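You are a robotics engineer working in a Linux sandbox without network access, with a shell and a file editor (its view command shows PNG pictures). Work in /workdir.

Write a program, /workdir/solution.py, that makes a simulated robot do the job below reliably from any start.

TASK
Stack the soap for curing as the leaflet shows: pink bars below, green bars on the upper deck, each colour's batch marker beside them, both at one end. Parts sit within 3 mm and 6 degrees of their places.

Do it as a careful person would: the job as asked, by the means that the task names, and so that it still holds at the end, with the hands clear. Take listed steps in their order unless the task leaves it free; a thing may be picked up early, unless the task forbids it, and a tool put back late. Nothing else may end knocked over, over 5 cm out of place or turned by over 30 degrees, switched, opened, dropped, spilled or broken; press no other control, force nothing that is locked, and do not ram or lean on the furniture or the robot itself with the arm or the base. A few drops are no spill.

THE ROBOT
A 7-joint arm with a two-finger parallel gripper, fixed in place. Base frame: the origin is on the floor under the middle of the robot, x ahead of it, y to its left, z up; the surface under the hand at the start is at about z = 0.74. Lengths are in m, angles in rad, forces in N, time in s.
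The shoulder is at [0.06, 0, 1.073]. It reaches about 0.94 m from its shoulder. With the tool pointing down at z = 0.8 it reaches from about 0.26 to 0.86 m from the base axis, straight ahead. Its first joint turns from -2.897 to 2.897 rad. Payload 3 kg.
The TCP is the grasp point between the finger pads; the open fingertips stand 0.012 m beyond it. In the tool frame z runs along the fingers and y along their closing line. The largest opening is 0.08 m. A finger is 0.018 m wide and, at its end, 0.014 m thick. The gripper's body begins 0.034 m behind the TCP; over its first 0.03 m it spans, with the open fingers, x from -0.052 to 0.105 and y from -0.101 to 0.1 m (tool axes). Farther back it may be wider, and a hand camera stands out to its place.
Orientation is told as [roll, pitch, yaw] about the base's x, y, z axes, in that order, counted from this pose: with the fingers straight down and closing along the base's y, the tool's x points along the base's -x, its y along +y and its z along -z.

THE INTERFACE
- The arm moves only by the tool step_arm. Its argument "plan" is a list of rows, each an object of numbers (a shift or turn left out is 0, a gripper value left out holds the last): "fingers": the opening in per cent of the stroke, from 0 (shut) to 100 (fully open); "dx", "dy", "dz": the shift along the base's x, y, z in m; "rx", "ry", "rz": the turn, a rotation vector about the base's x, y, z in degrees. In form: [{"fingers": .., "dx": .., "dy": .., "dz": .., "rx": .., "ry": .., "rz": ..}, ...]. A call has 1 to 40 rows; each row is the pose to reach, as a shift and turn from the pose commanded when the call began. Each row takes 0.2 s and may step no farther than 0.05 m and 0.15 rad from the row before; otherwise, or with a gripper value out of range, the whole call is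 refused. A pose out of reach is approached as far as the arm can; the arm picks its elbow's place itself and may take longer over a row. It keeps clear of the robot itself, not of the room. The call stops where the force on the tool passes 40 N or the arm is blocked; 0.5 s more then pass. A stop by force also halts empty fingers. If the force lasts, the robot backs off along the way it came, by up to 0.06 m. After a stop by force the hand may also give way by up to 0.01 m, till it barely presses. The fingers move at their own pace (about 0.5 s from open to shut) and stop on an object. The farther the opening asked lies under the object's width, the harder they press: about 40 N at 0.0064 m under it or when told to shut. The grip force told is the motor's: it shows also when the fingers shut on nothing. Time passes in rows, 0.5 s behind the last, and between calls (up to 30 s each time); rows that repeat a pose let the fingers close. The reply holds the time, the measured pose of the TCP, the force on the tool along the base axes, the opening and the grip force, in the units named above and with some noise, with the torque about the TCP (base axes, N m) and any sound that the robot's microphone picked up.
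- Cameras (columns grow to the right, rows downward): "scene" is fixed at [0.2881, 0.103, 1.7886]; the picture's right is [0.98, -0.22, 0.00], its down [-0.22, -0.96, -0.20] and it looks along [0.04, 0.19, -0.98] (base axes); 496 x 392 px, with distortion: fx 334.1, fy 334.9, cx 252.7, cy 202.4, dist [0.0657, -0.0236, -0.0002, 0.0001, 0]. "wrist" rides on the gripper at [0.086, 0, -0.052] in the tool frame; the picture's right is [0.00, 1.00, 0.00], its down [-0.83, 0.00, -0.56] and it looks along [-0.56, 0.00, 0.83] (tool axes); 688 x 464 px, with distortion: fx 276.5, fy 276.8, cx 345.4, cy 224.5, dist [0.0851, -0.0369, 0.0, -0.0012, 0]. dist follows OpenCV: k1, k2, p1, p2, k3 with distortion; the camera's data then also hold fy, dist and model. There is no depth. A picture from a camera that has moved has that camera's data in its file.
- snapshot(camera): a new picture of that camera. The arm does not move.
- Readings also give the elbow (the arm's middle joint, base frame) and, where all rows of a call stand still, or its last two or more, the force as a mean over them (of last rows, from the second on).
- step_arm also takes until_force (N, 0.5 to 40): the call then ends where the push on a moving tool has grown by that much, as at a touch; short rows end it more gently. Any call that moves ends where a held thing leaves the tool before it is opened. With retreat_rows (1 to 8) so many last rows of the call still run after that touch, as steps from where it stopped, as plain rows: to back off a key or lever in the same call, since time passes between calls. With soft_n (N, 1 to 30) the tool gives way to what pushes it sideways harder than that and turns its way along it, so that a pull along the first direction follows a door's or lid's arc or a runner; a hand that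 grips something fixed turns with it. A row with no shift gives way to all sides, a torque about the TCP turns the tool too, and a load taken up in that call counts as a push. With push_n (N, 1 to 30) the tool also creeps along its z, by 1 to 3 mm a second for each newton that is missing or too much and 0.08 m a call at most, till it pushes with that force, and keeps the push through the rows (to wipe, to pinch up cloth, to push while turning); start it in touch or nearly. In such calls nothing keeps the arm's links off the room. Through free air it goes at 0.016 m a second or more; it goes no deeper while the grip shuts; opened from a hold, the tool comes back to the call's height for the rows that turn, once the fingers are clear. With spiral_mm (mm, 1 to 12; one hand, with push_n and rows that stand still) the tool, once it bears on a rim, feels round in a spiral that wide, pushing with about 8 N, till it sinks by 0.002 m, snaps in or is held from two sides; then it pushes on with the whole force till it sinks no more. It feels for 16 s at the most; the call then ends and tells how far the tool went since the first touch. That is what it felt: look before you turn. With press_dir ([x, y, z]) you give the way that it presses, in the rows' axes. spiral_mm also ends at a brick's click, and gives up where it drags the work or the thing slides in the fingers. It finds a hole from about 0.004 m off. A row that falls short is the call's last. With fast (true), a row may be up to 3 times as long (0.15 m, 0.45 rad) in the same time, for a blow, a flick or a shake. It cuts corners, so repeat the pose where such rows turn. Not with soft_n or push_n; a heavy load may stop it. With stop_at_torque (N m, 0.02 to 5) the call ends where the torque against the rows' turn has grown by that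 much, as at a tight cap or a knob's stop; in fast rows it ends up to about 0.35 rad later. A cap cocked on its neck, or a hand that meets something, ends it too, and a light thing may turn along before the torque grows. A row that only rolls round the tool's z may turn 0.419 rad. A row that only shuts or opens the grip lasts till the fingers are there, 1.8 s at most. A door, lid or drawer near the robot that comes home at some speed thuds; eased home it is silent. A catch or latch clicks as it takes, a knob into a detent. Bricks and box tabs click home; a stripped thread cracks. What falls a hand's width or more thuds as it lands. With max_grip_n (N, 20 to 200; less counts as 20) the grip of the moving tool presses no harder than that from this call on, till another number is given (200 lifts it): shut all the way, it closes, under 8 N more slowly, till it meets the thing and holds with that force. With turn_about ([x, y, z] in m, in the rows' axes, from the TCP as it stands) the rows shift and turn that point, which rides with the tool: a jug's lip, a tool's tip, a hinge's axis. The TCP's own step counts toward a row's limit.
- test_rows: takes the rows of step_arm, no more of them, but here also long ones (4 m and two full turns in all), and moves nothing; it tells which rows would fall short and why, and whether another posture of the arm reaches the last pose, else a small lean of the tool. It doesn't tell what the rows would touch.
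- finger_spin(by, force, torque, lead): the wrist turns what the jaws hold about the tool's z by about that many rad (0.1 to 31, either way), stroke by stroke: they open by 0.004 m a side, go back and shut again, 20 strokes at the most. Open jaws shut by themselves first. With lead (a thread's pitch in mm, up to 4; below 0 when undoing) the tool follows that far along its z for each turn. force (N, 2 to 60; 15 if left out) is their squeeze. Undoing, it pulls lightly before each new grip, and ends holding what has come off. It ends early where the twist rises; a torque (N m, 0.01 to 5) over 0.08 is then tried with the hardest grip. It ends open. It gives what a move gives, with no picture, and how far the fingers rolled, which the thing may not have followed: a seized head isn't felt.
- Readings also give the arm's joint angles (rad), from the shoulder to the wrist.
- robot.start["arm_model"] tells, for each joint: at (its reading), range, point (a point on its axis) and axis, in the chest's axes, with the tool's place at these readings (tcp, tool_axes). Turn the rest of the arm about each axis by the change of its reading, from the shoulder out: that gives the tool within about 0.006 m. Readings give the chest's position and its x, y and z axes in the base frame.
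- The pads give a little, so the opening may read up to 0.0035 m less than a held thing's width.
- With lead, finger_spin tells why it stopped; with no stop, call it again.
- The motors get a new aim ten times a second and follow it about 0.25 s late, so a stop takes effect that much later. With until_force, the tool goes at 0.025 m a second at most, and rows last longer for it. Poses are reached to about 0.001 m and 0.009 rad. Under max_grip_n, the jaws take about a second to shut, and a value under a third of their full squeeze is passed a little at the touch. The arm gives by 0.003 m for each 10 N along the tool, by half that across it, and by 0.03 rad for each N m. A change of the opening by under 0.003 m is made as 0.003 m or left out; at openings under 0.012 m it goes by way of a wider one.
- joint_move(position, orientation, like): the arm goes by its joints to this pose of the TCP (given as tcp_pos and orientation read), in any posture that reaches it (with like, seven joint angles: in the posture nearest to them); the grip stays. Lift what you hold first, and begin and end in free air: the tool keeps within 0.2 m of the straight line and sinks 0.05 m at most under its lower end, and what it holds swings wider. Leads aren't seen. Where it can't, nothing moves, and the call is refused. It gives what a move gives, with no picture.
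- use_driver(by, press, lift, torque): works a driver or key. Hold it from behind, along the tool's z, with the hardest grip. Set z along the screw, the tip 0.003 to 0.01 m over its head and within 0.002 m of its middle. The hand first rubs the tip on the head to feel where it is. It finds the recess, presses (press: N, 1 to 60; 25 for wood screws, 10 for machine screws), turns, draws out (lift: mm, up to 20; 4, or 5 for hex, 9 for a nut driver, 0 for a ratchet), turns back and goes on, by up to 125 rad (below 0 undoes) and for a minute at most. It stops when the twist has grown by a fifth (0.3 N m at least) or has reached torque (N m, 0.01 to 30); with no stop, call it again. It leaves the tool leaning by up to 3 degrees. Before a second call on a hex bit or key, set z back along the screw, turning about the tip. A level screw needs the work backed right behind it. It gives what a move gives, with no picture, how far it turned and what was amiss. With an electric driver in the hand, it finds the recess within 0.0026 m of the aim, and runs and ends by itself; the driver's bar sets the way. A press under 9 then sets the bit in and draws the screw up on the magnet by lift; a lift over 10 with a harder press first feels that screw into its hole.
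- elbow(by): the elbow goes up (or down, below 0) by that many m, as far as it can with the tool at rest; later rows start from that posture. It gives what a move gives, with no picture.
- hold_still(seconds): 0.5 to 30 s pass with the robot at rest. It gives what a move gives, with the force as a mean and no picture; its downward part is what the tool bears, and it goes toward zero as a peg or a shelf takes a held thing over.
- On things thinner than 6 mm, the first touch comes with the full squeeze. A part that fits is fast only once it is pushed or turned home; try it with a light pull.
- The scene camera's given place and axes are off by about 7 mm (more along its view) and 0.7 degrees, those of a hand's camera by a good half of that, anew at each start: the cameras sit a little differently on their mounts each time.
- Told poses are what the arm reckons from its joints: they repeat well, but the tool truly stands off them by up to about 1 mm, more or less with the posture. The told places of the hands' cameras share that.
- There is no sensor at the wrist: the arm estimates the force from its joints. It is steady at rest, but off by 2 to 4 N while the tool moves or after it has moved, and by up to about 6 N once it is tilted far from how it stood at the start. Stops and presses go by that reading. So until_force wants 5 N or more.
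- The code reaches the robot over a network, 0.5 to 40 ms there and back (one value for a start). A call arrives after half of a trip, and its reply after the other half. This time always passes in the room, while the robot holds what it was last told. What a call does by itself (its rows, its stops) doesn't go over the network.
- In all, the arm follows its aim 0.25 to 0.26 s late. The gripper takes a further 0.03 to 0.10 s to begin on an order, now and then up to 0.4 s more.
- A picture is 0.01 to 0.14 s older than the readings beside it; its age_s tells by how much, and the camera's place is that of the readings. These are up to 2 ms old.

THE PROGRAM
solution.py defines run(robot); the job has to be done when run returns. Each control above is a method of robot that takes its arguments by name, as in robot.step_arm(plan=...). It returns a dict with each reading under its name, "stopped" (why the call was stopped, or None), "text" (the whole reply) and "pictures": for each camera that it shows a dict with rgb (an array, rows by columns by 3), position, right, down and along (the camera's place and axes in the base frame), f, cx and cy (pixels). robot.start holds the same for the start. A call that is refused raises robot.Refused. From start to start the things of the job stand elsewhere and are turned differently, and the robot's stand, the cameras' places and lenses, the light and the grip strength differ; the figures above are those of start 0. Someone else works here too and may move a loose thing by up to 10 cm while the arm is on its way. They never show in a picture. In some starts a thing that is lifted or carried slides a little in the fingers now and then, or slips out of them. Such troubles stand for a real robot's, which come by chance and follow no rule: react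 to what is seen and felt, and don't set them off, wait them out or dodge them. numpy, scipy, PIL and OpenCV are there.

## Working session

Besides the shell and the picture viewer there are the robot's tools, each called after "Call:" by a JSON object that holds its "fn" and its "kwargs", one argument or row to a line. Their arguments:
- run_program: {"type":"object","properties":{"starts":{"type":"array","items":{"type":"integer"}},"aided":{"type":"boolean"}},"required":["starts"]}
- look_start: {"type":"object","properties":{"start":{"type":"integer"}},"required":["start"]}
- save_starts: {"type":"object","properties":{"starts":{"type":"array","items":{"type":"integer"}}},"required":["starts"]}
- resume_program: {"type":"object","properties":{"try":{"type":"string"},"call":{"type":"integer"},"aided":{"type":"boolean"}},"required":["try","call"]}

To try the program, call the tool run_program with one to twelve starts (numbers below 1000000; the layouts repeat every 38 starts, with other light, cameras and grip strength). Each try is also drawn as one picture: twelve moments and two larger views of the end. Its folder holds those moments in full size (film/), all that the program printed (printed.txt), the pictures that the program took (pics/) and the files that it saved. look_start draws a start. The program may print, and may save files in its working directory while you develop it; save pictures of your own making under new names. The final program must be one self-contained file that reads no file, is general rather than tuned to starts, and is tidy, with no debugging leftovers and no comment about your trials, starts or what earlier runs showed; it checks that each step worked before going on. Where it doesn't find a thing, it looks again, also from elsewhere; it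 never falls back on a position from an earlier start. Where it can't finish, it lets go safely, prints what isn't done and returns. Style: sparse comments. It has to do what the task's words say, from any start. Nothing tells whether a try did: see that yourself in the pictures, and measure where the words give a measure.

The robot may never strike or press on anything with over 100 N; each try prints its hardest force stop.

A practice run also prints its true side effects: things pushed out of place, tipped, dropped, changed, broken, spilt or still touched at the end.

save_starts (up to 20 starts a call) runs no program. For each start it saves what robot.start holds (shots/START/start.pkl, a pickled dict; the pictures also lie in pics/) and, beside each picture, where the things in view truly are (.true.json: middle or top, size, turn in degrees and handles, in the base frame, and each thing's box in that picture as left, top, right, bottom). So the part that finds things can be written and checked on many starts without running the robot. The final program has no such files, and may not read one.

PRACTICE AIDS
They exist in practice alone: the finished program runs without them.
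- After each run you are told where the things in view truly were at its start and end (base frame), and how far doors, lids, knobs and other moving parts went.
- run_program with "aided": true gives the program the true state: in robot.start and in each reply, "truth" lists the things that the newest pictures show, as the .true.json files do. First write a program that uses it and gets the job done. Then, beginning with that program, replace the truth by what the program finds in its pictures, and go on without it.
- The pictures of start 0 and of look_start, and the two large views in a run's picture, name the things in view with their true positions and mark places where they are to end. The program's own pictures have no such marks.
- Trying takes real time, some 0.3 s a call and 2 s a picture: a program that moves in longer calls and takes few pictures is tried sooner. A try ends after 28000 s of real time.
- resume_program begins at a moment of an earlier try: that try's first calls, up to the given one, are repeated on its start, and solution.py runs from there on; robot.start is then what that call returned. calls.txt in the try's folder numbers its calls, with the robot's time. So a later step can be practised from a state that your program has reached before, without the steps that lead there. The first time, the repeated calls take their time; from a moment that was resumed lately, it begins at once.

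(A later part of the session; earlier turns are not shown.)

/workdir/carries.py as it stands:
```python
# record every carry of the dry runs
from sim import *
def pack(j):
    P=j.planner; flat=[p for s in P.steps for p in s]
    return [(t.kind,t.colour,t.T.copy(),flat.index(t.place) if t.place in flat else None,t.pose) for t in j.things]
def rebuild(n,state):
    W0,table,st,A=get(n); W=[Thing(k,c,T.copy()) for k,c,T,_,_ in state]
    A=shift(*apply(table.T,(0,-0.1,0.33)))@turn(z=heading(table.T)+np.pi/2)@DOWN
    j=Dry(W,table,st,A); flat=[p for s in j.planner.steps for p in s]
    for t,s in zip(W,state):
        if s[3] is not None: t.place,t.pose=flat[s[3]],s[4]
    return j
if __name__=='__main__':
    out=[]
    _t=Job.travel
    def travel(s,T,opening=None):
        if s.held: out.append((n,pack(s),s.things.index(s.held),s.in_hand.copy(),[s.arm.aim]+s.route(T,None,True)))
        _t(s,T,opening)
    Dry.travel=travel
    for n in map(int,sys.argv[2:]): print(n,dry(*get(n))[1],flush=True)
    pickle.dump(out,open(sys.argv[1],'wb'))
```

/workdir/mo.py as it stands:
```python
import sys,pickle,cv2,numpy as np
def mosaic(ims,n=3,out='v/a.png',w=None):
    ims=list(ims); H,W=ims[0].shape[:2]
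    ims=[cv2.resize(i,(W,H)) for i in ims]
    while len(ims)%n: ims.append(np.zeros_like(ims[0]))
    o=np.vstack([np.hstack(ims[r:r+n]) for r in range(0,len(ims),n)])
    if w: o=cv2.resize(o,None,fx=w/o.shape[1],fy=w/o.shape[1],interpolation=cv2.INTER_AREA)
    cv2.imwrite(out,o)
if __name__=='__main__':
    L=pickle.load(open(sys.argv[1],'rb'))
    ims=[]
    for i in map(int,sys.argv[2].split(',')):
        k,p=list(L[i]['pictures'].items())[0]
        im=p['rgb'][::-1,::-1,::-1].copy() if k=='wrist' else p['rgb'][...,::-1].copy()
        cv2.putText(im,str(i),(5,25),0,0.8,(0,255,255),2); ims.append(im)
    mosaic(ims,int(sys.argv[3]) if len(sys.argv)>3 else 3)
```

```bash
cd /workdir; cat src/f_job.py
```

```text
# ---------------------------------------------------------------- the job

PARTS = ([("bar", "pink"), ("bar", "green")] * 6 + [("marker", "pink"), ("marker", "green")]
         + [("post", "brown")] * 4 + [("holder", "wood")] * 2 + [("base", "wood"), ("deck", "wood")])
# A spot to look at (from the middle of the base's foot), the way to face in degrees, and the camera's height over it.
TABLE_VIEWS = [((-0.17, -0.13, 0), 90, 0.34), ((-0.31, -0.06, 0), 70, 0.34), ((-0.30, 0.11, 0), 90, 0.34),
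               ((-0.02, -0.06, 0), 15, 0.27), ((0.02, -0.08, 0), 175, 0.27),
               ((0.30, 0.11, 0), 90, 0.34), ((0.31, -0.06, 0), 110, 0.34), ((0.17, -0.13, 0), 90, 0.34)]
STACK_VIEWS = [((0.08, -0.02, 0.14), 90, 0.22), ((-0.08, -0.02, 0.14), 90, 0.22)]
SNUG = (0.0002, 0.0002, 0.0002, 0.002, 0.002, 0.002)
PROBES = 0.0025 * np.array([(0, 0), (0, 0), (1, 0), (-1, 0), (0, 1), (0, -1), (2, 0), (-2, 0)])


class Job:
    def __init__(self, robot):
        self.robot, self.arm = robot, Arm(robot)
        self.kinematics = self.arm.kinematics
        picture = robot.start["pictures"]["wrist"]
        self.cast, self.fix = colour_cast(picture), np.eye(4)
        self.first = View(picture, self.cast, tool=self.arm.T, opening=self.arm.width)
        self.mount = inv(self.arm.T) @ self.first.told
        self.things, self.planner = [], None
        self.held = self.grasp = self.in_hand = None
        self.begun, self.moves, self.alarms, self.redone = False, 0, Counter(), Counter()

    # -- looking

    def look(self):
        if self.held:
            self.held.T = self.arm.T @ self.in_hand
        return View(self.robot.snapshot(camera="wrist")["pictures"]["wrist"], self.cast, self.fix, self.arm.T, self.arm.width)

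    def others(self, *things):
        return [t for t in self.things if t not in things]

    def viewpoint(self, spot, yaw, height, pitch):
        """The tool pose at which the hand camera has a spot in the middle of its picture."""
        R = turn(z=yaw) @ turn(y=pitch) @ DOWN
        camera = R @ self.mount
        return shift(*(spot + camera[:3, 2] * height / camera[2, 2] - camera[:3, 3])) @ R

    def find_table(self):
        """Finds the racks, the leaflet and the table from high above."""
        picture = self.robot.start["pictures"]["scene"]
        scene = View(picture, colour_cast(picture))
        centre = table_centre([scene, self.first])
        self.arm.move(at_height(self.arm.T, max(1.13, self.arm.T[2, 3])))
        for swing in (0, 0.25, -0.25, 0.6, -0.6):
            ahead = self.arm.T[:3, 3] if centre is None else centre
            yaw = self.kinematics.bearing(shift(*ahead)) + swing
            away = turn(z=yaw)[:3, 0]
            far = np.clip(norm((ahead - self.kinematics.shoulder)[:2]), 0.5, 0.7)
            spot = np.append((self.kinematics.shoulder + far * away)[:2], TABLE)
            self.arm.move(self.viewpoint(spot, yaw, 0.5, 12 * DEG), rest=1)
            view = self.look()
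            racks = find_racks(view, spot, away)
            leaflet = racks and find_leaflet([view, scene], racks[0])
            if leaflet:
                self.things += [*racks, leaflet]
                self.planner = Planner(self.things, Table([view, scene], leaflet), self.kinematics)
                return view
        raise Failure("the rack and the leaflet aren't in sight")

    def visit(self, spot, yaw, height, pitches):
        """A picture of a spot from about this side and height, in a list that is empty if the hand can't go there."""
        space = self.planner.space(self.things, self.held)
        for rise, pitch in itertools.product((0, 0.06, 0.12), pitches):
            T = self.viewpoint(spot, yaw, height + rise, pitch * DEG)
            if space.reaches(T) and space.gaps(T, hand_boxes(0.08)).min() > 0.02 and (rows := self.route(T, 0.08)):
                self.follow(rows, 0.08)
                view = self.look()
                if self.held:
                    view.hide(self.held)
                return [view]
        return []

    def tour(self, stations, swing=0):
        """Pictures from the stations, turned round their spots by `swing` degrees."""
        base = self.planner.base.T @ shift(z=-BASE_HEIGHT)
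        return [view for spot, yaw, height in stations
                for view in self.visit(apply(base, spot), heading(base) + (yaw + swing) * DEG, height, (12, 0, -12, -24))]

    def examine(self, thing, views):
        """Finds a thing anew from close by, from all sides."""
        middle = self.kinematics.bearing(thing.T)
        yaws = sorted(middle + wrap(heading(thing.T) + a * DEG - middle) for a in (0, 90, 180, 270))
        close = [view for yaw in yaws for view in self.visit(thing.centre, yaw, 0.19, (0, -12, 12, -24, 24))]
        self.things.remove(thing)
        views, others = close + views * (len(close) < 3), self.others(self.held)
        for found in search(views, [thing.sort], others, self.planner.table, (2,)):
            if found.kind == "bar":
                found.T = right_way_up(found, views, others)
            log("examined", found, n=len(close), at=1000 * found.centre, z=found.T[2, :3])
            found.strayed = self.begun
            self.things.append(found)

    def first_survey(self):
        views, racks = [self.find_table()], self.things[:2]
        for swing in (0, 25, -25):
            views += self.tour(TABLE_VIEWS, swing)
            fix = calibrate(views, racks)
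            if fix is not None:
                self.fix = fix
                leaflet = self.things[2]
                leaflet.T = (find_leaflet(views, racks[0]) or leaflet).T
                self.planner.table = Table(views, leaflet)
                return self.take_stock(views) or self.survey()
        raise Failure("the holes of the rack can't be made out")

    def survey(self):
        for swing in (0, 25, -25):
            if self.take_stock(self.tour(TABLE_VIEWS + STACK_VIEWS * self.planner.deck.done, swing)):
                return
        raise Failure("can't find the " + ", ".join(str(Thing(*sort, None)) for sort in self.lost()))

    def lost(self):
        return list((Counter(PARTS) - Counter(t.sort for t in self.things)).elements())

    def take_stock(self, views):
        """Brings the known things up to date and searches for the rest. Returns whether all are known."""
        for thing in self.others(self.held):
            if thing.kind != "leaflet" and not self.planner.covered(thing):
                trial, others = thing.at(thing.T), self.others(thing, self.held)
                support = fit(trial, views, others, ON_TABLE)
                fill, seen = filling(trial, views, others)
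                log("stock", thing, sup=support, fill=fill, seen=seen, moved=apart(trial.T, thing.T))
                distance, angle = apart(trial.T, thing.T)
                settled = thing.place or any(t.place and t.place.support is thing for t in self.things)
                unmoved = settled or support > 0.35 and fill > 0.7 and distance < 0.002 and angle < 2 * DEG
                if seen > 0.6 and (fill < 0.4 or not unmoved and not sure(thing, support)):
                    self.things.remove(thing)
                elif support > 0.5 and (distance > 0.005 or angle > 6 * DEG and thing.kind != "post") or not settled and thing is not self.planner.base:
                    thing.T, thing.place = trial.T, None
                    self.settle(thing)
        doubtful = []
        for thing, plain in search(views, self.lost(), self.others(self.held), self.planner.table).items():
            if thing.kind in ("base", "deck"):
                self.find_again(thing)
            else:
                self.things.append(thing)
                doubtful += [thing] * (not plain or self.begun)
        for thing in doubtful:
            self.examine(thing, views)
        return not self.lost()

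    def find_again(self, found):
        rack = getattr(self.planner, found.kind)
        turned = found.T @ turn(z=np.pi)
        rack.T, rack.place = min(found.T, turned, key=lambda T: apart(T, rack.T)[1]), None
        self.things.insert(0, rack)
        self.settle(rack)

    def check(self, view, spot):
        """Makes sure that the things round a spot are where they are thought to be, and no others."""
        if self.alarms[self.moves] >= 2:
            return
        for thing in self.others(self.held):
            if thing.kind != "leaflet" and not self.planner.covered(thing) and norm(thing.centre - spot) < 0.15 + thing.shape.radius:
                fill, seen = filling(thing, [view], self.others(thing))
                if seen > 0.4 and fill < 0.25:
                    self.alarms[self.moves] += 1
                    raise Setback(f"the {thing} isn't where it was")
        if stray_area(view, self.things, spot) > 2.5e-4:
            self.alarms[self.moves] += 1
            raise Setback("something new is in the way")

    def locate(self, thing, view, margin):
        """Measures a thing's pose anew and takes it over if it fits better by the margin; what stands on it moves along."""
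        same, moved, others = thing.at(thing.T), thing.at(thing.T), self.others(thing)
        kept = fit(same, [view], others, SNUG, (0.002, 0.001))
        best = refit(moved, [view], others, ON_TABLE, NUDGES)
        log("locate", thing, kept=kept, best=best, moved=apart(moved.T, thing.T))
        if max(kept, best) < 0.3:
            raise Setback(f"the {thing} isn't where it was")
        if best > kept + margin:
            thing.T = moved.T
            self.settle(thing)

    def settle(self, support):
        for thing in self.things:
            if thing.place and thing.place.support is support:
                thing.T = support.T @ thing.pose
                self.settle(thing)

    def watch_load(self):
        view = self.look()
        self.held.T = find_slide(self.held, view, self.others(self.held))
        self.in_hand = inv(view.tool) @ self.held.T
        return view

    # -- moving

    def route(self, T, opening, low=False):
        space = self.planner.space(self.things, self.held)
        if not self.held:
            return space.route(self.arm.aim, T, max(opening, self.arm.width))
        carry = self.arm.aim, T, self.arm.width, (self.held.shape, self.in_hand)
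        return low and space.low_route(*carry) or space.route(*carry)

    def follow(self, rows, opening=None, **options):
        stopped = self.arm.follow(rows, None if self.held else opening, **options)
        self.mind_load()
        if stopped:
            raise Setback(f"the arm stopped: {stopped}")

    def mind_load(self):
        if self.held and (self.arm.width < 0.006 or "left the tool" in (self.arm.reply["stopped"] or "")):
            thing, self.held = self.held, None
            self.things.remove(thing)
            raise Setback(f"the {thing} slipped out")

    def travel(self, T, opening=None):
        awkward = -T[2, 2] < np.cos(22 * DEG) or self.kinematics.slack(T) < 0.06
        if awkward:
            self.arm.lift_elbow()
        rows = self.route(T, opening, low=True)
        log("travel", self.held, rows=len(rows or ()), top=1000 * max(P[2, 3] for P in rows or [T]))
        stopped = rows and self.arm.follow(rows, None if self.held else opening)
        self.mind_load()
        distance, angle = apart(self.arm.T, T)
        if stopped or distance > 0.006 or angle > 0.04:
            self.planner.barred.append(T)
            raise Setback(f"the arm doesn't get there: {stopped or 'no free way'}")
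        if awkward:
            self.arm.lift_elbow()

    def rise(self, height):
        self.follow(self.kinematics.between(self.arm.aim, backed(self.arm.aim, height), 0.015))

    def pick(self, move):
        thing, grasp = move.thing, move.grasp
        planned = thing.T @ grasp.before
        opening = self.planner.space(self.things, thing).rate(planned, grasp.span, thing)[1]
        hover = np.clip(thing.cloud[:, 2].max() + 0.045 - planned[2, 3], max(0.05, TABLE + 0.095 - planned[2, 3]), 0.08)
        self.travel(backed(planned, hover), opening)
        view = self.look()
        self.check(view, thing.centre)
        self.locate(thing, view, -0.05)
        T = thing.T @ grasp.before
        if apart(T, planned)[0] > 0.003 and not self.planner.space(self.things, thing).allows(move):
            raise Setback(f"the {thing} has shifted")
        if self.arm.move(backed(T, hover - 0.005), T, rest=1, until_force=10):
            self.planner.barred.append(T)
            self.rise(0.06)
            raise Setback(f"the hand met something on its way down to the {thing}")
        self.arm.grip(0)
        off = inv(self.arm.T) @ T
        log("grip", thing, width=1000 * self.arm.width, off=1000 * off[:3, 3], r=rotvec(off) / DEG, lean=np.arccos(-T[2, 2]) / DEG, at=1000 * grasp.after[:3, 3])
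        if abs(self.arm.width - grasp.width) > 0.004:
            self.arm.grip(opening)
            self.rise(0.06)
            raise Setback(f"the grip on the {thing} failed")
        self.held, self.grasp, thing.place = thing, grasp, None
        self.in_hand = shift(off[0, 3], 0, off[2, 3]) @ inv(grasp.after)
        self.rise(0.025)

    def push(self, move):
        thing = move.thing
        self.travel(backed(thing.T @ move.tool, 0.06), 0)
        view = self.look()
        self.check(view, thing.centre)
        T = thing.T @ move.tool
        if self.arm.move(backed(T, 0.04), T, rest=1, until_force=7):
            self.planner.barred.append(T)
            self.rise(0.06)
            raise Setback(f"the hand met something on its way down behind the {thing}")
        stopped = self.arm.move(shift(*move.way) @ T, until_force=10)
        thing.T = shift(*(self.arm.T - T)[:2, 3]) @ thing.T
        log("pushed", thing, stopped=bool(stopped), way=1000 * move.way, at=1000 * thing.centre, lean=np.arccos(-T[2, 2]) / DEG)
        self.moves += 1
        self.arm.move(shift(*(-RUN_UP * move.way / norm(move.way))) @ self.arm.aim)
        self.rise(0.06)
        self.examine(thing, [])
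        if self.lost():
            raise Setback(f"the {thing} has gone astray")

    def lower(self, move, offset):
        """Lowers the held thing till it touches, giving way sideways in a hole. Returns how far it is from its seat."""
        depth = move.place.depth
        T = shift(*apply(turn(z=heading(self.arm.aim)), (*offset, 0))) @ move.goal @ inv(self.in_hand)
        above, lowest = shift(z=depth + 0.005) @ T, min(T[2, 3], (move.goal @ self.grasp.after)[2, 3]) - 0.004
        self.follow(self.kinematics.between(self.arm.aim, above, 0.01) + [above])
        off = inv(T) @ self.arm.T
        for force in (8, 12, 12):
            touched = self.arm.move(at_height(T, lowest), until_force=force)
            self.mind_load()
            short = self.arm.T[2, 3] - T[2, 3]
            log("down", move.thing, off=1000 * off[:3, 3], r=rotvec(off) / DEG, touched=bool(touched), short=1000 * short, f=self.arm.reply["force"])
            if not 0.002 < short < depth - 0.002:
                break
            T = shift(*np.clip(2e-4 * np.array(self.arm.reply["force"][:2]), -0.002, 0.002)) @ at_height(self.arm.T, T[2, 3])
        if abs(short) > 0.002:
            self.watch_load()
        return (self.arm.T @ self.in_hand)[2, 3] - move.goal[2, 3]

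    def put(self, move):
        thing, place = move.thing, move.place
        self.travel(shift(z=place.depth + 0.032) @ move.goal @ inv(self.in_hand))
        view = self.watch_load()
        self.check(view, place.point)
        if place.depth and thing.kind != "deck":
            self.locate(place.support, view, 0.08)
        space = self.planner.space(self.things, thing)
        opening = space.rate(move.goal @ inv(self.in_hand), self.grasp.width, thing.at(move.goal))[1]
        if opening is None:
            raise Misfit(f"the {thing} has turned in the fingers")
        for offset in PROBES if place.depth else PROBES[:2]:
            if self.lower(move, offset) < 0.0045:
                break
            self.rise(0.006)
        else:
            self.rise(0.02)
            raise Setback(f"the {thing} doesn't go in")
        self.arm.grip(opening)
        thing.T, thing.place, thing.pose, self.held = move.goal, place, move.pose, None
        self.moves += 1
        self.rise(0.05)
        self.inspect(thing)

    def inspect(self, thing):
        """Looks at a thing that was just put down; if it is off its place, it will be taken up again."""
        view, found = self.look(), thing.at(thing.T)
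        support = fit(found, [view], self.others(thing), ON_TABLE)
        distance, angle = apart(found.T, thing.T)
        log("put", thing, sup=support, d=1000 * (inv(thing.T) @ found.T)[:3, 3], r=rotvec(inv(thing.T) @ found.T) / DEG)
        if support < 0.3:
            raise Setback(f"the {thing} doesn't stand as it should")
        crooked = distance > 0.0027 and thing.kind == "bar" or angle > 3.5 * DEG and thing.kind == "marker"
        if not thing.done or crooked and self.redone[thing] < 2 and self.planner.direct(self.others(thing), found, [thing.place]):
            self.redone[thing] += thing.done
            thing.T, thing.place = found.T, None

    def holding(self):
        return self.held and self.grasp._replace(after=inv(self.in_hand))

    def put_aside(self):
        self.put(self.planner.aside(self.held, self.holding()))

    def recover(self, again):
        self.rise(max(0.01, TABLE + 0.13 - self.arm.T[2, 3]))
        if self.held and (again or self.held is self.planner.deck):
            self.put_aside()
        self.survey()

    def let_go(self):
        """Puts down what the hand holds, on a spare place or else right below."""
        try:
            if self.held:
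                self.put_aside()
        except (Failure, Setback):
            if self.held:
                self.arm.move(at_height(self.arm.aim, TABLE + 0.013), until_force=8)
                self.arm.grip(self.arm.width + 0.006)
                self.arm.move(shift(z=0.08) @ self.arm.aim)

    def next_move(self):
        try:
            return self.planner.next_move(self.held, self.holding())
        except Failure:
            if not self.planner.barred:
                raise
            self.planner.barred.clear()
            return self.next_move()

    def work(self):
        self.first_survey()
        self.begun, setbacks, unsure = True, Counter(), False
        while self.moves < 70 and setbacks[self.moves] < 6:
            try:
                if unsure:
                    self.recover(setbacks[self.moves] in (2, 4))
                    unsure = False
                if not any(self.planner.missing()):
                    for view in self.tour(STACK_VIEWS):
                        self.check(view, self.planner.deck.centre)
                    return
                move = self.next_move()
                if isinstance(move, Push):
                    self.push(move)
                    continue
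                log("MOVE", move.thing, cost=move.cost, to=move.place.wants or getattr(move.place.support, "kind", "table"))
                if not self.held:
                    self.pick(move)
                self.put(move)
            except Setback as setback:
                print(f"Setback: {setback}.")
                setbacks[self.moves] += 1
                unsure = unsure or not isinstance(setback, Misfit)
        raise Failure("too many setbacks")


def run(robot):
    job = Job(robot)
    try:
        job.work()
        print("The stack is complete.")
    except (Failure, Setback) as failure:
        job.let_go()
        print(f"Not finished: {failure}.")
```

```bash
cd /workdir; cat dl.py; echo ------; cat t43.py; echo ------; cat t46.py; echo ------; cat t47.py; echo -----; cat rl.py; ls runs
```

```text
# dev helpers: load logs
import pickle, cv2, numpy as np, json, glob, os
def dec(p):
    p=dict(p); 
    if p['rgb'].ndim<3 or p['rgb'].shape[-1]!=3: p['rgb']=cv2.imdecode(p['rgb'],1)
    return p
def load(path):
    L=pickle.load(open(path+'/log.pkl','rb')); out=[]; last=None
    for i,(name,kw,r) in enumerate(L):
        if 'tcp_pos' in r: last=r
        for k,p in r.get('pictures',{}).items():
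            out.append((i,k,dec(p),last))
    return L,out
def truth(n):
    out={}
    for f in sorted(glob.glob(f'shots/{n}/pics/*.true.json')):
        for t in json.load(open(f))['things']: out[tuple(t['centre'])]=t
    return list(out.values())
def code(*names):
    g={'log':lambda *a,**k:None}
    for n in names: exec(compile(open(f'/workdir/src/{n}.py').read(),f'src/{n}.py','exec'),g)
    return g
------
from rl import *
from mo import mosaic
ims=[]
run=sys.argv[1]; L,S=states(run)
for i in map(int,sys.argv[2].split(',')):
    v,W,h=unpack(S[i]); oth=[t for t in W if t is not h]
    im=draw(v,W,k=2,only=[h])
    h.T=find_slide(h,v,oth); im2=draw(v,W,(0,0,255),k=2,only=[h]); m=(im2==(0,0,255)).all(-1); im[m]=(0,0,255)
    cv2.putText(im,str(i),(305,25),0,0.8,(0,255,255),2)
    ims.append(im[:,300:1076])
mosaic(ims,len(ims))
------
from rl import *
import re
import rl
lines=[]
for run in sys.argv[1:]:
    L,S=states(run); out=[]; g=None
    for l in open(f'runs/{run}/log.txt'):
        m=re.search(r'grip (\w+) bar .*lean=([\d.]+) at=\((.*)\)',l)
        if m: g=(round(float(m[2])),m[3].split()[1][:-2],m[3].split()[2][:-2])
        m=re.match(r'\[(\d+)\] load \w+ bar',l)
        if m and g:
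            v,W,h=unpack(S[int(m[1])]); got={}
            find_slide.__globals__['log']=lambda tag,t,**k: got.update(k)
            find_slide(h,v,[t for t in W if t is not h])
            out.append('%d/%s/%s:%.2f>%.2f(%.1f,%.1f,%.1f)'%(*g,got['first'],got['sup'],got['d'][0],got['d'][2],got['r'][1])); g=None
    print(run[4:],' '.join(out).replace('0.','.'),flush=True)
------
from rl import *
import re
R=[]
for run in sys.argv[1:]:
    L,S=states(run); g=None; first=None
    k0=[k for k in sorted(S) if len(S[k][0]['state']['things'])>20][0]
    for l in open(f'runs/{run}/log.txt'):
        m=re.search(r'grip (\w+) bar .*lean=([\d.]+) at=\((.*)\)',l)
        if m: g=(round(float(m[2])),m[3].split()[1][:-2],m[3].split()[2][:-2]); first=None
        m=re.match(r'\[(\d+)\] load \w+ bar',l)
        if m and g and first is None:
            v,W,h=unpack(S[int(m[1])]); got={}; k=W.index(h); H=inv(v.tool)@h.T
            find_slide.__globals__['log']=lambda tag,t,**k: got.update(k)
            find_slide(h,v,[t for t in W if t is not h]); first=dict(got)
        m=re.match(r'\[(\d+)\] put \w+ bar',l)
        if m and g and first:
            i=int(m[1]); v,W,_=unpack(S[i]); t=W[k]; fit(t,[v],[o for o in W if o is not t],ON_TABLE)
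            tool=read_pose(L[i-2][2]); nominal=tool@H
            x=tool[:3,0]*(1,1,0); x/=norm(x)
            R.append((first['d'][0],first['r'][1],1000*(t.centre-apply(nominal,t.shape.centre))@x,1000*(apply(t.T,(0,0,0))-nominal[:3,3])[2],first['d'][2]))
            print(run[4:],g,np.round(R[-1],1),'%.2f %.2f'%(first['first'],first['sup'])) if abs(R[-1][0])>1.3 or abs(R[-1][2])>1.3 else None; g=None
R=np.array(R); print(len(R),np.round(np.corrcoef(R.T),2)[2],R.mean(0).round(2),R.std(0).round(2))
-----
# replay helpers
import sys,time
from dl import *
globals().update(code('a_base','b_find','b_fit','b_detect','c_arm'))
def states(run):
    L=pickle.load(open(f'runs/{run}/log.pkl','rb')); out={}; last=None
    for i,(name,kw,r) in enumerate(L):
        if 'tcp_pos' in r: last=r
        if 'state' in r: out[i]=(r,last)
    return L,out
def unpack(e):
    r,last=e; s=r['state']; W=[Thing(*t[:3]) for t in s['things']]
    v=View(dec(r['pictures']['wrist']),s['cast'],s['fix'],read_pose(last),last['width'])
    return v,W,(W[s['held']] if s['held'] is not None else None)
def draw(view,things,col=(0,255,255),k=1,only=None):
    im=cv2.resize(view.rgb[...,::-1],None,fx=k,fy=k,interpolation=cv2.INTER_CUBIC)
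    for t in only or things:
        p=t.shape.outline(apply(inv(t.T),view.eye))[0]; w=apply(t.T,p); w=w[view.sees(w,things)]
        for u,v in (view.project(w)+0.5)*k-0.5: im[int(np.clip(round(v),0,im.shape[0]-1)),int(np.clip(round(u),0,im.shape[1]-1))]=col
    return im[::-1,::-1].copy()
if __name__=='__main__':
    from mo import mosaic
    L,S=states(sys.argv[1]); ims=[]
    for i in map(int,sys.argv[2].split(',')):
        v,W,h=unpack(S[i]); im=draw(v,W); cv2.putText(im,str(i),(5,25),0,0.8,(0,255,255),2); ims.append(im)
    mosaic(ims,int(sys.argv[3]) if len(sys.argv)>3 else 2)
002_start4
003_start4
004_start4
005_start4
006_start4
007_start0
007_start10
007_start13
007_start14
007_start17
007_start18
007_start2
007_start3
007_start5
007_start6
007_start7
007_start9
008_start6
009_start2
010_start0
010_start10
010_start2
010_start9
011_start39
011_start42
011_start46
011_start49
011_start50
011_start53
011_start54
011_start57
012_start42
013_start42
013_start44
013_start46
013_start49
013_start50
013_start53
013_start54
013_start57
014_start40
014_start43
014_start46
014_start47
014_start49
014_start53
014_start54
014_start57
015_start38
015_start39
015_start41
015_start45
015_start48
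015_start52
016_start76
016_start77
016_start79
016_start80
016_start82
016_start83
016_start86
016_start88
017_start82
018_start82
019_start82
```

```bash
cd /workdir; cat rec.py; echo -----; cat sim.py; echo ----; cat tv.py; echo ---; cat drop.py
```

```text
# can the planner recover from the sampled drops?
from carries import *
import multiprocessing as mp
D=pickle.load(open('drops.pkl','rb'))
class Enough(Exception): pass
def trial(key,full=False):
    n,state,h=D[key]
    if min(s[2][2,3] for s in state)<0.5: return key,None,'floor'
    j=rebuild(n,state); th=j.things[h]; th.strayed=True; t0=time.time(); G['print']=lambda *a:j.out.append('!'+a[0][:30]); nm=j.next_move
    def nxt():
        if j.moves>14: raise Failure("LOOP")
        if not full and not j.held and all(t.T[2,2]>0.99 for t in j.things) and (th.done or j.moves>11): raise Enough
        return nm()
    j.next_move=nxt; T=th.T; tb=inv(j.planner.table.T)
    desc=f'L{n} {th.colour[0]} at {np.round(1000*apply(tb,th.centre)).astype(int)} z={np.round(T[2,:3],1)}'
    try: j.work(); ok=True
    except Enough: ok=True
    except (Failure,Setback) as e: j.out.append('FAIL '+str(e)[:60].replace('there is no room or reach for moving the ','')); ok=False
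    return key,ok,f'{desc} {j.moves}mv {time.time()-t0:.0f}s '+' '.join(j.out[-9:])
if __name__=='__main__':
    keys=[]
    for a in sys.argv[1:]:
        k,r=a.split(':'); keys+=[(k,i) for p in r.split(',') for i in (range(*map(int,p.split('-'))) if '-' in p else [int(p)])]
    res=[]
    with mp.Pool(2) as P, open('rec.txt','w') as f:
        for key,ok,txt in P.imap_unordered(trial,keys):
            res.append((key,ok)); f.write(f'{key[0]} {key[1]} {ok} {txt}\n'); f.flush()
    print({k:Counter(ok for key,ok in res if key[0]==k) for k in dict(keys)})
-----
# dry run: real planner, routes and arm code on a perfect arm, no pictures
import sys,time
from dl import *
G=code('a_base','b_find','b_fit','b_detect','c_arm','d_plan','e_order','f_job'); globals().update(G)
WS=pickle.load(open('worlds.pkl','rb'))
def get(n):
    st,W,tb,A=WS[n]; table=Table.__new__(Table); table.T=tb.copy()
    return [Thing(k,c,T.copy()) for k,c,T in W],table,st,A
class Fake:
    class Refused(Exception): pass
    def __init__(s,st,A): s.start=st; s.T=A; s.width=0.08; s.rows=0
    def reply(s): return dict(tcp_pos=s.T[:3,3].tolist(),orientation=Rotation.from_matrix((s.T@inv(DOWN))[:3,:3]).as_euler('xyz').tolist(),width=s.width,stopped=None,text='',force=[0,0,0])
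    def step_arm(s,plan,**k):
        P=T0=s.T
        for r in plan:
            T=shift(*(T0[:3,3]+[r['dx'],r['dy'],r['dz']]))@turn(*(np.array([r['rx'],r['ry'],r['rz']])*DEG))@shift(*-T0[:3,3])@T0
            d,a=apart(P,T); assert d<=0.05 and a<=0.15,(d,a); P=T; s.rows+=1
            if 'fingers' in r: s.width=r['fingers']*0.0008 or s.job.expect
        s.T=P; return s.reply()
class Dry(Job):
    def __init__(s,W,table,st,A):
        s.robot=Fake(st,A); s.robot.job=s; s.arm=Arm(s.robot); s.arm.reply=s.robot.reply(); s.arm.aim=A; s.kinematics=s.arm.kinematics
        s.mount=shift(0.086,0,-0.052); s.mount[:3,:3]=np.array([[0,1,0],[-.829,0,-.559],[-.559,0,.829]]).T
        s.things=W; s.planner=Planner(W,table,s.kinematics); s.held=s.grasp=s.in_hand=None; s.arm.lift_elbow=lambda:None
        s.moves,s.alarms,s.redone=0,Counter(),Counter(); s.out=[]; s.t=time.time()
    def look(s):
        if s.held: s.held.T=s.arm.T@s.in_hand
    watch_load=look
    def first_survey(s): pass
    def take_stock(s,views): return True
    def check(s,*a): pass
    def locate(s,*a): pass
    def inspect(s,thing):
        if not thing.done: thing.place=None
    def lower(s,move,offset):
        s.arm.move(move.goal@inv(s.in_hand)); return 0
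    def push(s,m):
        s.expect=0; dt=time.time()-s.t; s.t=time.time(); s.out.append(f'PUSH{1000*norm(m.way):.0f}({dt:.0f}s)'); s.travel(backed(m.thing.T@m.tool,0.06),0); s.arm.move(m.goal@m.tool); m.thing.T=m.goal; s.moves+=1; s.rise(0.06)
    def pick(s,m):
        s.expect=m.grasp.width; t=m.thing; ln=lambda T:round(np.degrees(np.arccos(min(1,-T[2,2])))); l=(ln(t.T@m.grasp.before),ln(m.goal@m.grasp.after)); dt=time.time()-s.t; s.t=time.time()
        s.out.append((t.colour[0] if t.kind in('bar','marker') else '')+t.kind[0].upper()+(f'{m.cost:.0f}' if m.cost>3.5 else '')+(f'/{l[0]},{l[1]}' if sum(l)>22 else '')+('' if m.place.wants else '>'+getattr(m.place.support,'kind','table'))+(f'({dt:.0f}s)' if dt>8 else ''))
        Job.pick(s,m)
_low=Space.low_route; LOW=[]
def low(s,A,B,o,load):
    t=time.time(); r=_low(s,A,B,o,load); LOW.append((r,time.time()-t,s,A,B,load)); return r
Space.low_route=low
def dry(W,table,st,A,quiet=False):
    LOW.clear(); j=Dry(W,table,st,A); G['print']=lambda *a:j.out.append('!'+a[0][:22]); t0=time.time()
    try: j.work(); ok=True
    except (Failure,Setback) as e: j.out.append('FAIL '+str(e)); ok=False
    out=[o for o in j.out if o not in('pB','gB','P','D','pM','gM')]
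    return ok,f'{j.moves} moves {time.time()-t0:.0f}s {j.robot.rows} rows low {sum(bool(l[0]) for l in LOW)}/{len(LOW)} {np.mean([l[1] for l in LOW]):.1f}s n={np.mean([len(l[0]) for l in LOW if l[0]]):.0f} '+' '.join(out),j
if __name__=='__main__':
    for n in map(int,sys.argv[1:]): print(n,dry(*get(n))[1],flush=True)
----
from carries import *
from mo import mosaic
def top(j,title=''):
    im=np.full((400,520,3),255,np.uint8); B=inv(j.planner.base.T); col=dict(pink=(150,120,255),green=(90,200,90),brown=(20,60,150),wood=(130,190,230),white=(200,200,200))
    px=lambda p:np.round(np.c_[260+600*p[:,0],170-600*p[:,1]]).astype(np.int32)
    cv2.polylines(im,[px(apply(B@j.planner.table.T,np.array(rectangle(both(.394),both(.309),0))))],True,(200,100,0))
    for t in sorted(j.things,key=lambda t:t.centre[2]*(t.kind!='leaflet')):
        for s in t.shape.solids:
            h=cv2.convexHull(px(apply(B@t.T,s.corners))); cv2.fillConvexPoly(im,h,col[t.colour]); cv2.polylines(im,[h],True,(0,0,0) if t.upright else (0,0,255))
    cv2.circle(im,tuple(px(apply(B,j.kinematics.shoulder[None]))[0].tolist()),8,(0,0,0),-1); cv2.putText(im,title,(5,15),0,0.5,(0,0,0)); return im
if __name__=='__main__':
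    from t52 import revive
    D=pickle.load(open('drops.pkl','rb')); ims=[]
    for a in sys.argv[1:]:
        if ':' in a: k,i=a.split(':'); n,state,h=D[k,int(i)]; ims.append(top(rebuild(n,state),a))
        else: ims.append(top(revive(a),a))
    mosaic(ims,3)
---
# drop a carried thing in a small physics model made of my own shapes
from sim import *
import mujoco
C=pickle.load(open('c0.pkl','rb'))+pickle.load(open('c1.pkl','rb'))
def quat(T): x,y,z,w=Rotation.from_matrix(T[:3,:3]).as_quat(); return f'{w} {x} {y} {z}'
def vec(v): return ' '.join(map(str,v))
def geoms(kind):
    B=lambda b:f'<geom type="box" pos="{vec(b.mean(1))}" size="{vec((b[:,1]-b[:,0])/2)}"/>'
    Cy=lambda r,a,b:f'<geom type="cylinder" pos="0 0 {(a+b)/2}" size="{r} {(b-a)/2}" condim="6"/>'
    if kind=='bar': return B(np.array([both(.013),both(.044),(0,.066)]))
    if kind=='post': return Cy(.009,.013,.108)+Cy(.0045,0,.121)
    if kind=='marker': return B(SHAPES[kind].boxes[0])+Cy(.009,.013,.021)+Cy(.0045,0,.013)
    if kind=='leaflet': return '<geom type="mesh" mesh="leaf"/>'
    return ''.join(B(b) for b in SHAPES[kind].boxes)
def drop(seed,kind):
    rng=np.random.default_rng(seed); CC=[c for c in C if c[1][c[2]][0]==kind]
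    w=np.array([len(c[4]) for c in CC],float); n,state,h,H,rows=CC[rng.choice(len(CC),p=w/w.sum())]
    table=get(n)[1]; k=rng.integers(0,len(rows)-3); T=rows[k]@H; v=(rows[k+1][:3,3]-rows[k][:3,3])/0.2
    state=[list(s) for s in state]; state[h][2:4]=T,None
    free=[i for i,s in enumerate(state) if s[0]=='bar' or i==h]
    xml=f'<mujoco><option timestep="0.001" cone="elliptic" impratio="3"/><default><geom friction="0.7 0.005 0.0003" solref="0.005 0.8" density="900"/></default><asset><mesh name="leaf" vertex="{vec(SHAPES["leaflet"].solids[0].corners.ravel())}"/></asset><worldbody><geom type="plane" size="3 3 1"/>'
    xml+=f'<body pos="{vec(table.T[:3,3])}" quat="{quat(table.T)}"><geom type="box" pos="0 0 -0.02" size="{vec(table.half)} 0.02"/></body>'
    for i,s in enumerate(state): xml+=f'<body pos="{vec(s[2][:3,3])}" quat="{quat(s[2])}">'+'<freejoint/>'*(i in free)+geoms(s[0])+'</body>'
    m=mujoco.MjModel.from_xml_string(xml+'</worldbody></mujoco>'); d=mujoco.MjData(m); a=6*free.index(h)
    om=rng.normal(0,0.5,3)+rows[k][:3,1]*rng.normal(0,1.5)+rotvec(rows[k+1]@inv(rows[k]))/0.2
    d.qvel[a:a+3]=v-np.cross(om,T[:3,:3]@SHAPES[kind].centre); d.qvel[a+3:a+6]=om@T[:3,:3]
    mujoco.mj_step(m,d,2500)
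    for q,i in zip(d.qpos.reshape(-1,7),free):
        P=shift(*q[:3]); P[:3,:3]=Rotation.from_quat(q[[4,5,6,3]]).as_matrix(); dd,aa=apart(P,state[i][2])
        if i==h or dd>0.004 or aa>0.1:
            if state[i][0]=='post': P=P@turn(z=np.arctan2(P[2,1],P[2,0])+np.pi)
            state[i][2:4]=P,None
    return n,state,h
if __name__=='__main__':
    out={}
    for kind,N in (('bar',120),('post',60),('marker',60),('deck',24)):
        for s in range(N): out[kind,s]=drop(s,kind)
        R=[out[kind,s] for s in range(N)]; T=np.array([st[h][2] for n,st,h in R]); low=np.array([apply(t,SHAPES[kind].cloud)[:,2].min() for t in T])
        ax=abs(T[:,2,:3]); print(kind,'floor',(low<0.5).sum(),'upright',(T[:,2,2]>.99).sum(),'upside',(T[:,2,2]<-.99).sum(),'flat',(ax[:,0]>.99).sum(),'on end',(ax[:,1]>.99).sum(),'tilted',(ax.max(1)<.99).sum(),'raised',(low>TABLE+.004).sum(),flush=True)
    pickle.dump(out,open('drops.pkl','wb'))
```

```bash
cd /workdir; export OMP_NUM_THREADS=1 OPENBLAS_NUM_THREADS=1; grep -n "marker" runs/016_start82/log.txt | grep -E "load|grip|down|put|\*\*" | head -40; echo; grep -E "post" runs/016_start86/log.txt | grep -E "load|grip|down|put|\*\*" | head -30; python t43.py 016_start82 133,168
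```

```text
77:[127] grip pink marker width=11.50 off=(0.0 -0.2 0.2) r=(0.1 -0.0 -0.3) lean=38.05 at=(0.0 -11.0 43.0)
79:[133] load pink marker first=0.81 sup=0.83 d=(1.6 0.2 -1.2) r=(0.0 0.4 -0.1)
81:[135] down pink marker off=(10.3 -0.5 -14.9) r=(0.0 -0.2 0.2) touched=True short=9.24 f=(-0.8 -0.3 0.2)
82:[136] down pink marker off=(10.3 -0.5 -14.9) r=(0.0 -0.2 0.2) touched=True short=8.94 f=(0.8 -0.7 -0.9)
83:[137] down pink marker off=(10.3 -0.5 -14.9) r=(0.0 -0.2 0.2) touched=True short=8.54 f=(0.4 -0.9 1.7)
84:[138] load pink marker first=0.81 sup=0.82 d=(1.6 0.2 -0.8) r=(-0.0 0.4 0.4)
85:[141] down pink marker off=(10.0 -0.4 -14.6) r=(0.1 0.2 -0.2) touched=True short=8.44 f=(1.3 1.7 0.1)
86:[142] down pink marker off=(10.0 -0.4 -14.6) r=(0.1 0.2 -0.2) touched=True short=8.34 f=(1.2 0.7 -0.5)
87:[143] down pink marker off=(10.0 -0.4 -14.6) r=(0.1 0.2 -0.2) touched=True short=8.24 f=(1.1 0.7 0.0)
88:[144] load pink marker first=0.80 sup=0.80 d=(0.7 0.4 0.2) r=(0.0 0.2 0.4)
89:[147] down pink marker off=(10.3 -0.2 -14.3) r=(-0.1 -0.2 -0.3) touched=True short=8.54 f=(-0.1 0.8 1.4)
90:[148] down pink marker off=(10.3 -0.2 -14.3) r=(-0.1 -0.2 -0.3) touched=True short=7.74 f=(0.8 -0.7 0.8)
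91:[149] down pink marker off=(10.3 -0.2 -14.3) r=(-0.1 -0.2 -0.3) touched=True short=7.34 f=(0.8 0.2 0.4)
92:[150] load pink marker first=0.80 sup=0.80 d=(0.9 0.1 -1.2) r=(0.0 0.4 0.1)
93:[153] down pink marker off=(10.2 -0.2 -15.0) r=(0.2 -0.2 0.1) touched=True short=7.24 f=(-0.7 -0.6 1.0)
94:[154] down pink marker off=(10.2 -0.2 -15.0) r=(0.2 -0.2 0.1) touched=True short=6.94 f=(-1.5 0.6 0.5)
95:[155] down pink marker off=(10.2 -0.2 -15.0) r=(0.2 -0.2 0.1) touched=True short=6.24 f=(-2.1 -0.9 -1.1)
96:[156] load pink marker first=0.76 sup=0.79 d=(1.1 0.3 -1.4) r=(-0.0 0.2 0.0)
97:[159] down pink marker off=(11.3 0.1 -14.7) r=(-0.1 0.1 -0.1) touched=True short=6.24 f=(-1.3 0.5 1.7)
98:[160] down pink marker off=(11.3 0.1 -14.7) r=(-0.1 0.1 -0.1) touched=True short=5.74 f=(-0.6 0.3 -0.5)
99:[161] down pink marker off=(11.3 0.1 -14.7) r=(-0.1 0.1 -0.1) touched=True short=5.44 f=(-0.3 -1.0 1.2)
100:[162] load pink marker first=0.75 sup=0.76 d=(1.0 0.4 -1.4) r=(-0.0 0.1 -0.6)
101:[165] down pink marker off=(10.6 -0.4 -14.2) r=(0.2 -0.1 0.2) touched=True short=5.74 f=(-0.6 -0.1 2.0)
102:[166] down pink marker off=(10.6 -0.4 -14.2) r=(0.2 -0.1 0.2) touched=True short=4.84 f=(1.4 -0.5 -0.6)
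103:[167] down pink marker off=(10.6 -0.4 -14.2) r=(0.2 -0.1 0.2) touched=True short=4.34 f=(1.4 0.7 -0.3)
104:[168] load pink marker first=0.74 sup=0.75 d=(0.4 0.3 -1.4) r=(-0.0 0.1 -0.5)
105:[171] put pink marker sup=0.03 d=(0.1 0.6 0.0) r=(0.0 0.0 -0.3)
106:[171] ** Setback: the pink marker doesn't stand as it should.
137:[199] ** Not finished: there is no room or reach for moving the pink marker.

[128] grip post width=17.40 off=(0.0 -0.3 0.2) r=(-0.3 0.1 -0.2) lean=0.00 at=(0.0 0.0 95.0)
[132] load post first=0.08 sup=0.44 d=(-0.0 -0.2 38.3) r=(0.0 -0.0 -0.0)
[134] down post off=(-0.0 0.0 -18.0) r=(-0.2 -0.2 0.1) touched=True short=5.13 f=(-2.0 1.2 0.7)
[135] down post off=(-0.0 0.0 -18.0) r=(-0.2 -0.2 0.1) touched=True short=3.83 f=(-2.0 1.2 2.3)
[136] down post off=(-0.0 0.0 -18.0) r=(-0.2 -0.2 0.1) touched=True short=2.53 f=(-0.8 2.0 1.6)
[137] load post first=0.44 sup=0.44 d=(0.0 -0.4 -1.4) r=(0.0 0.0 -0.0)
[140] put post sup=0.17 d=(2.6 -2.5 0.0) r=(0.0 0.0 -0.1)
[140] ** Setback: the post doesn't stand as it should.
[173] grip post width=17.40 off=(-0.0 -0.4 -0.2) r=(0.1 -0.1 -0.1) lean=0.00 at=(0.0 0.0 95.0)
[177] load post first=0.48 sup=0.52 d=(-0.0 -0.1 16.7) r=(0.0 0.0 0.0)
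[179] down post off=(-0.1 -0.1 -18.1) r=(-0.0 0.0 -0.2) touched=False short=-16.87 f=(-3.5 0.0 8.2)
[180] load post first=0.41 sup=0.52 d=(-0.3 -0.1 -0.4) r=(0.0 4.6 0.0)
[183] put post sup=0.85 d=(0.1 -0.2 0.0) r=(0.0 0.0 0.0)
[187] grip post width=17.40 off=(-0.1 -0.2 -0.2) r=(0.2 -0.1 0.1) lean=0.00 at=(0.0 0.0 95.0)
[191] load post first=0.57 sup=0.57 d=(0.1 -0.1 -0.3) r=(0.1 0.0 0.0)
[193] down post off=(0.3 -0.1 -18.0) r=(-0.2 -0.2 0.2) touched=True short=-0.10 f=(-1.0 1.9 2.0)
[196] put post sup=0.82 d=(0.6 1.0 0.0) r=(0.0 0.0 -1.4)
[200] grip post width=17.40 off=(-0.6 0.3 0.3) r=(-0.1 0.0 0.1) lean=0.00 at=(0.0 0.0 95.0)
[203] load post first=0.08 sup=0.45 d=(-0.4 0.2 38.8) r=(-0.1 -0.0 -0.0)
[205] down post off=(0.1 -0.2 -17.6) r=(0.1 0.2 0.2) touched=True short=-17.11 f=(-1.5 1.0 3.3)
[206] load post first=0.29 sup=0.39 d=(-0.1 0.3 3.5) r=(-0.1 0.0 -0.0)
[209] put post sup=0.73 d=(-0.6 -0.2 0.0) r=(0.0 0.0 0.6)
[209] ** Not finished: there is no room or reach for moving the post.
```

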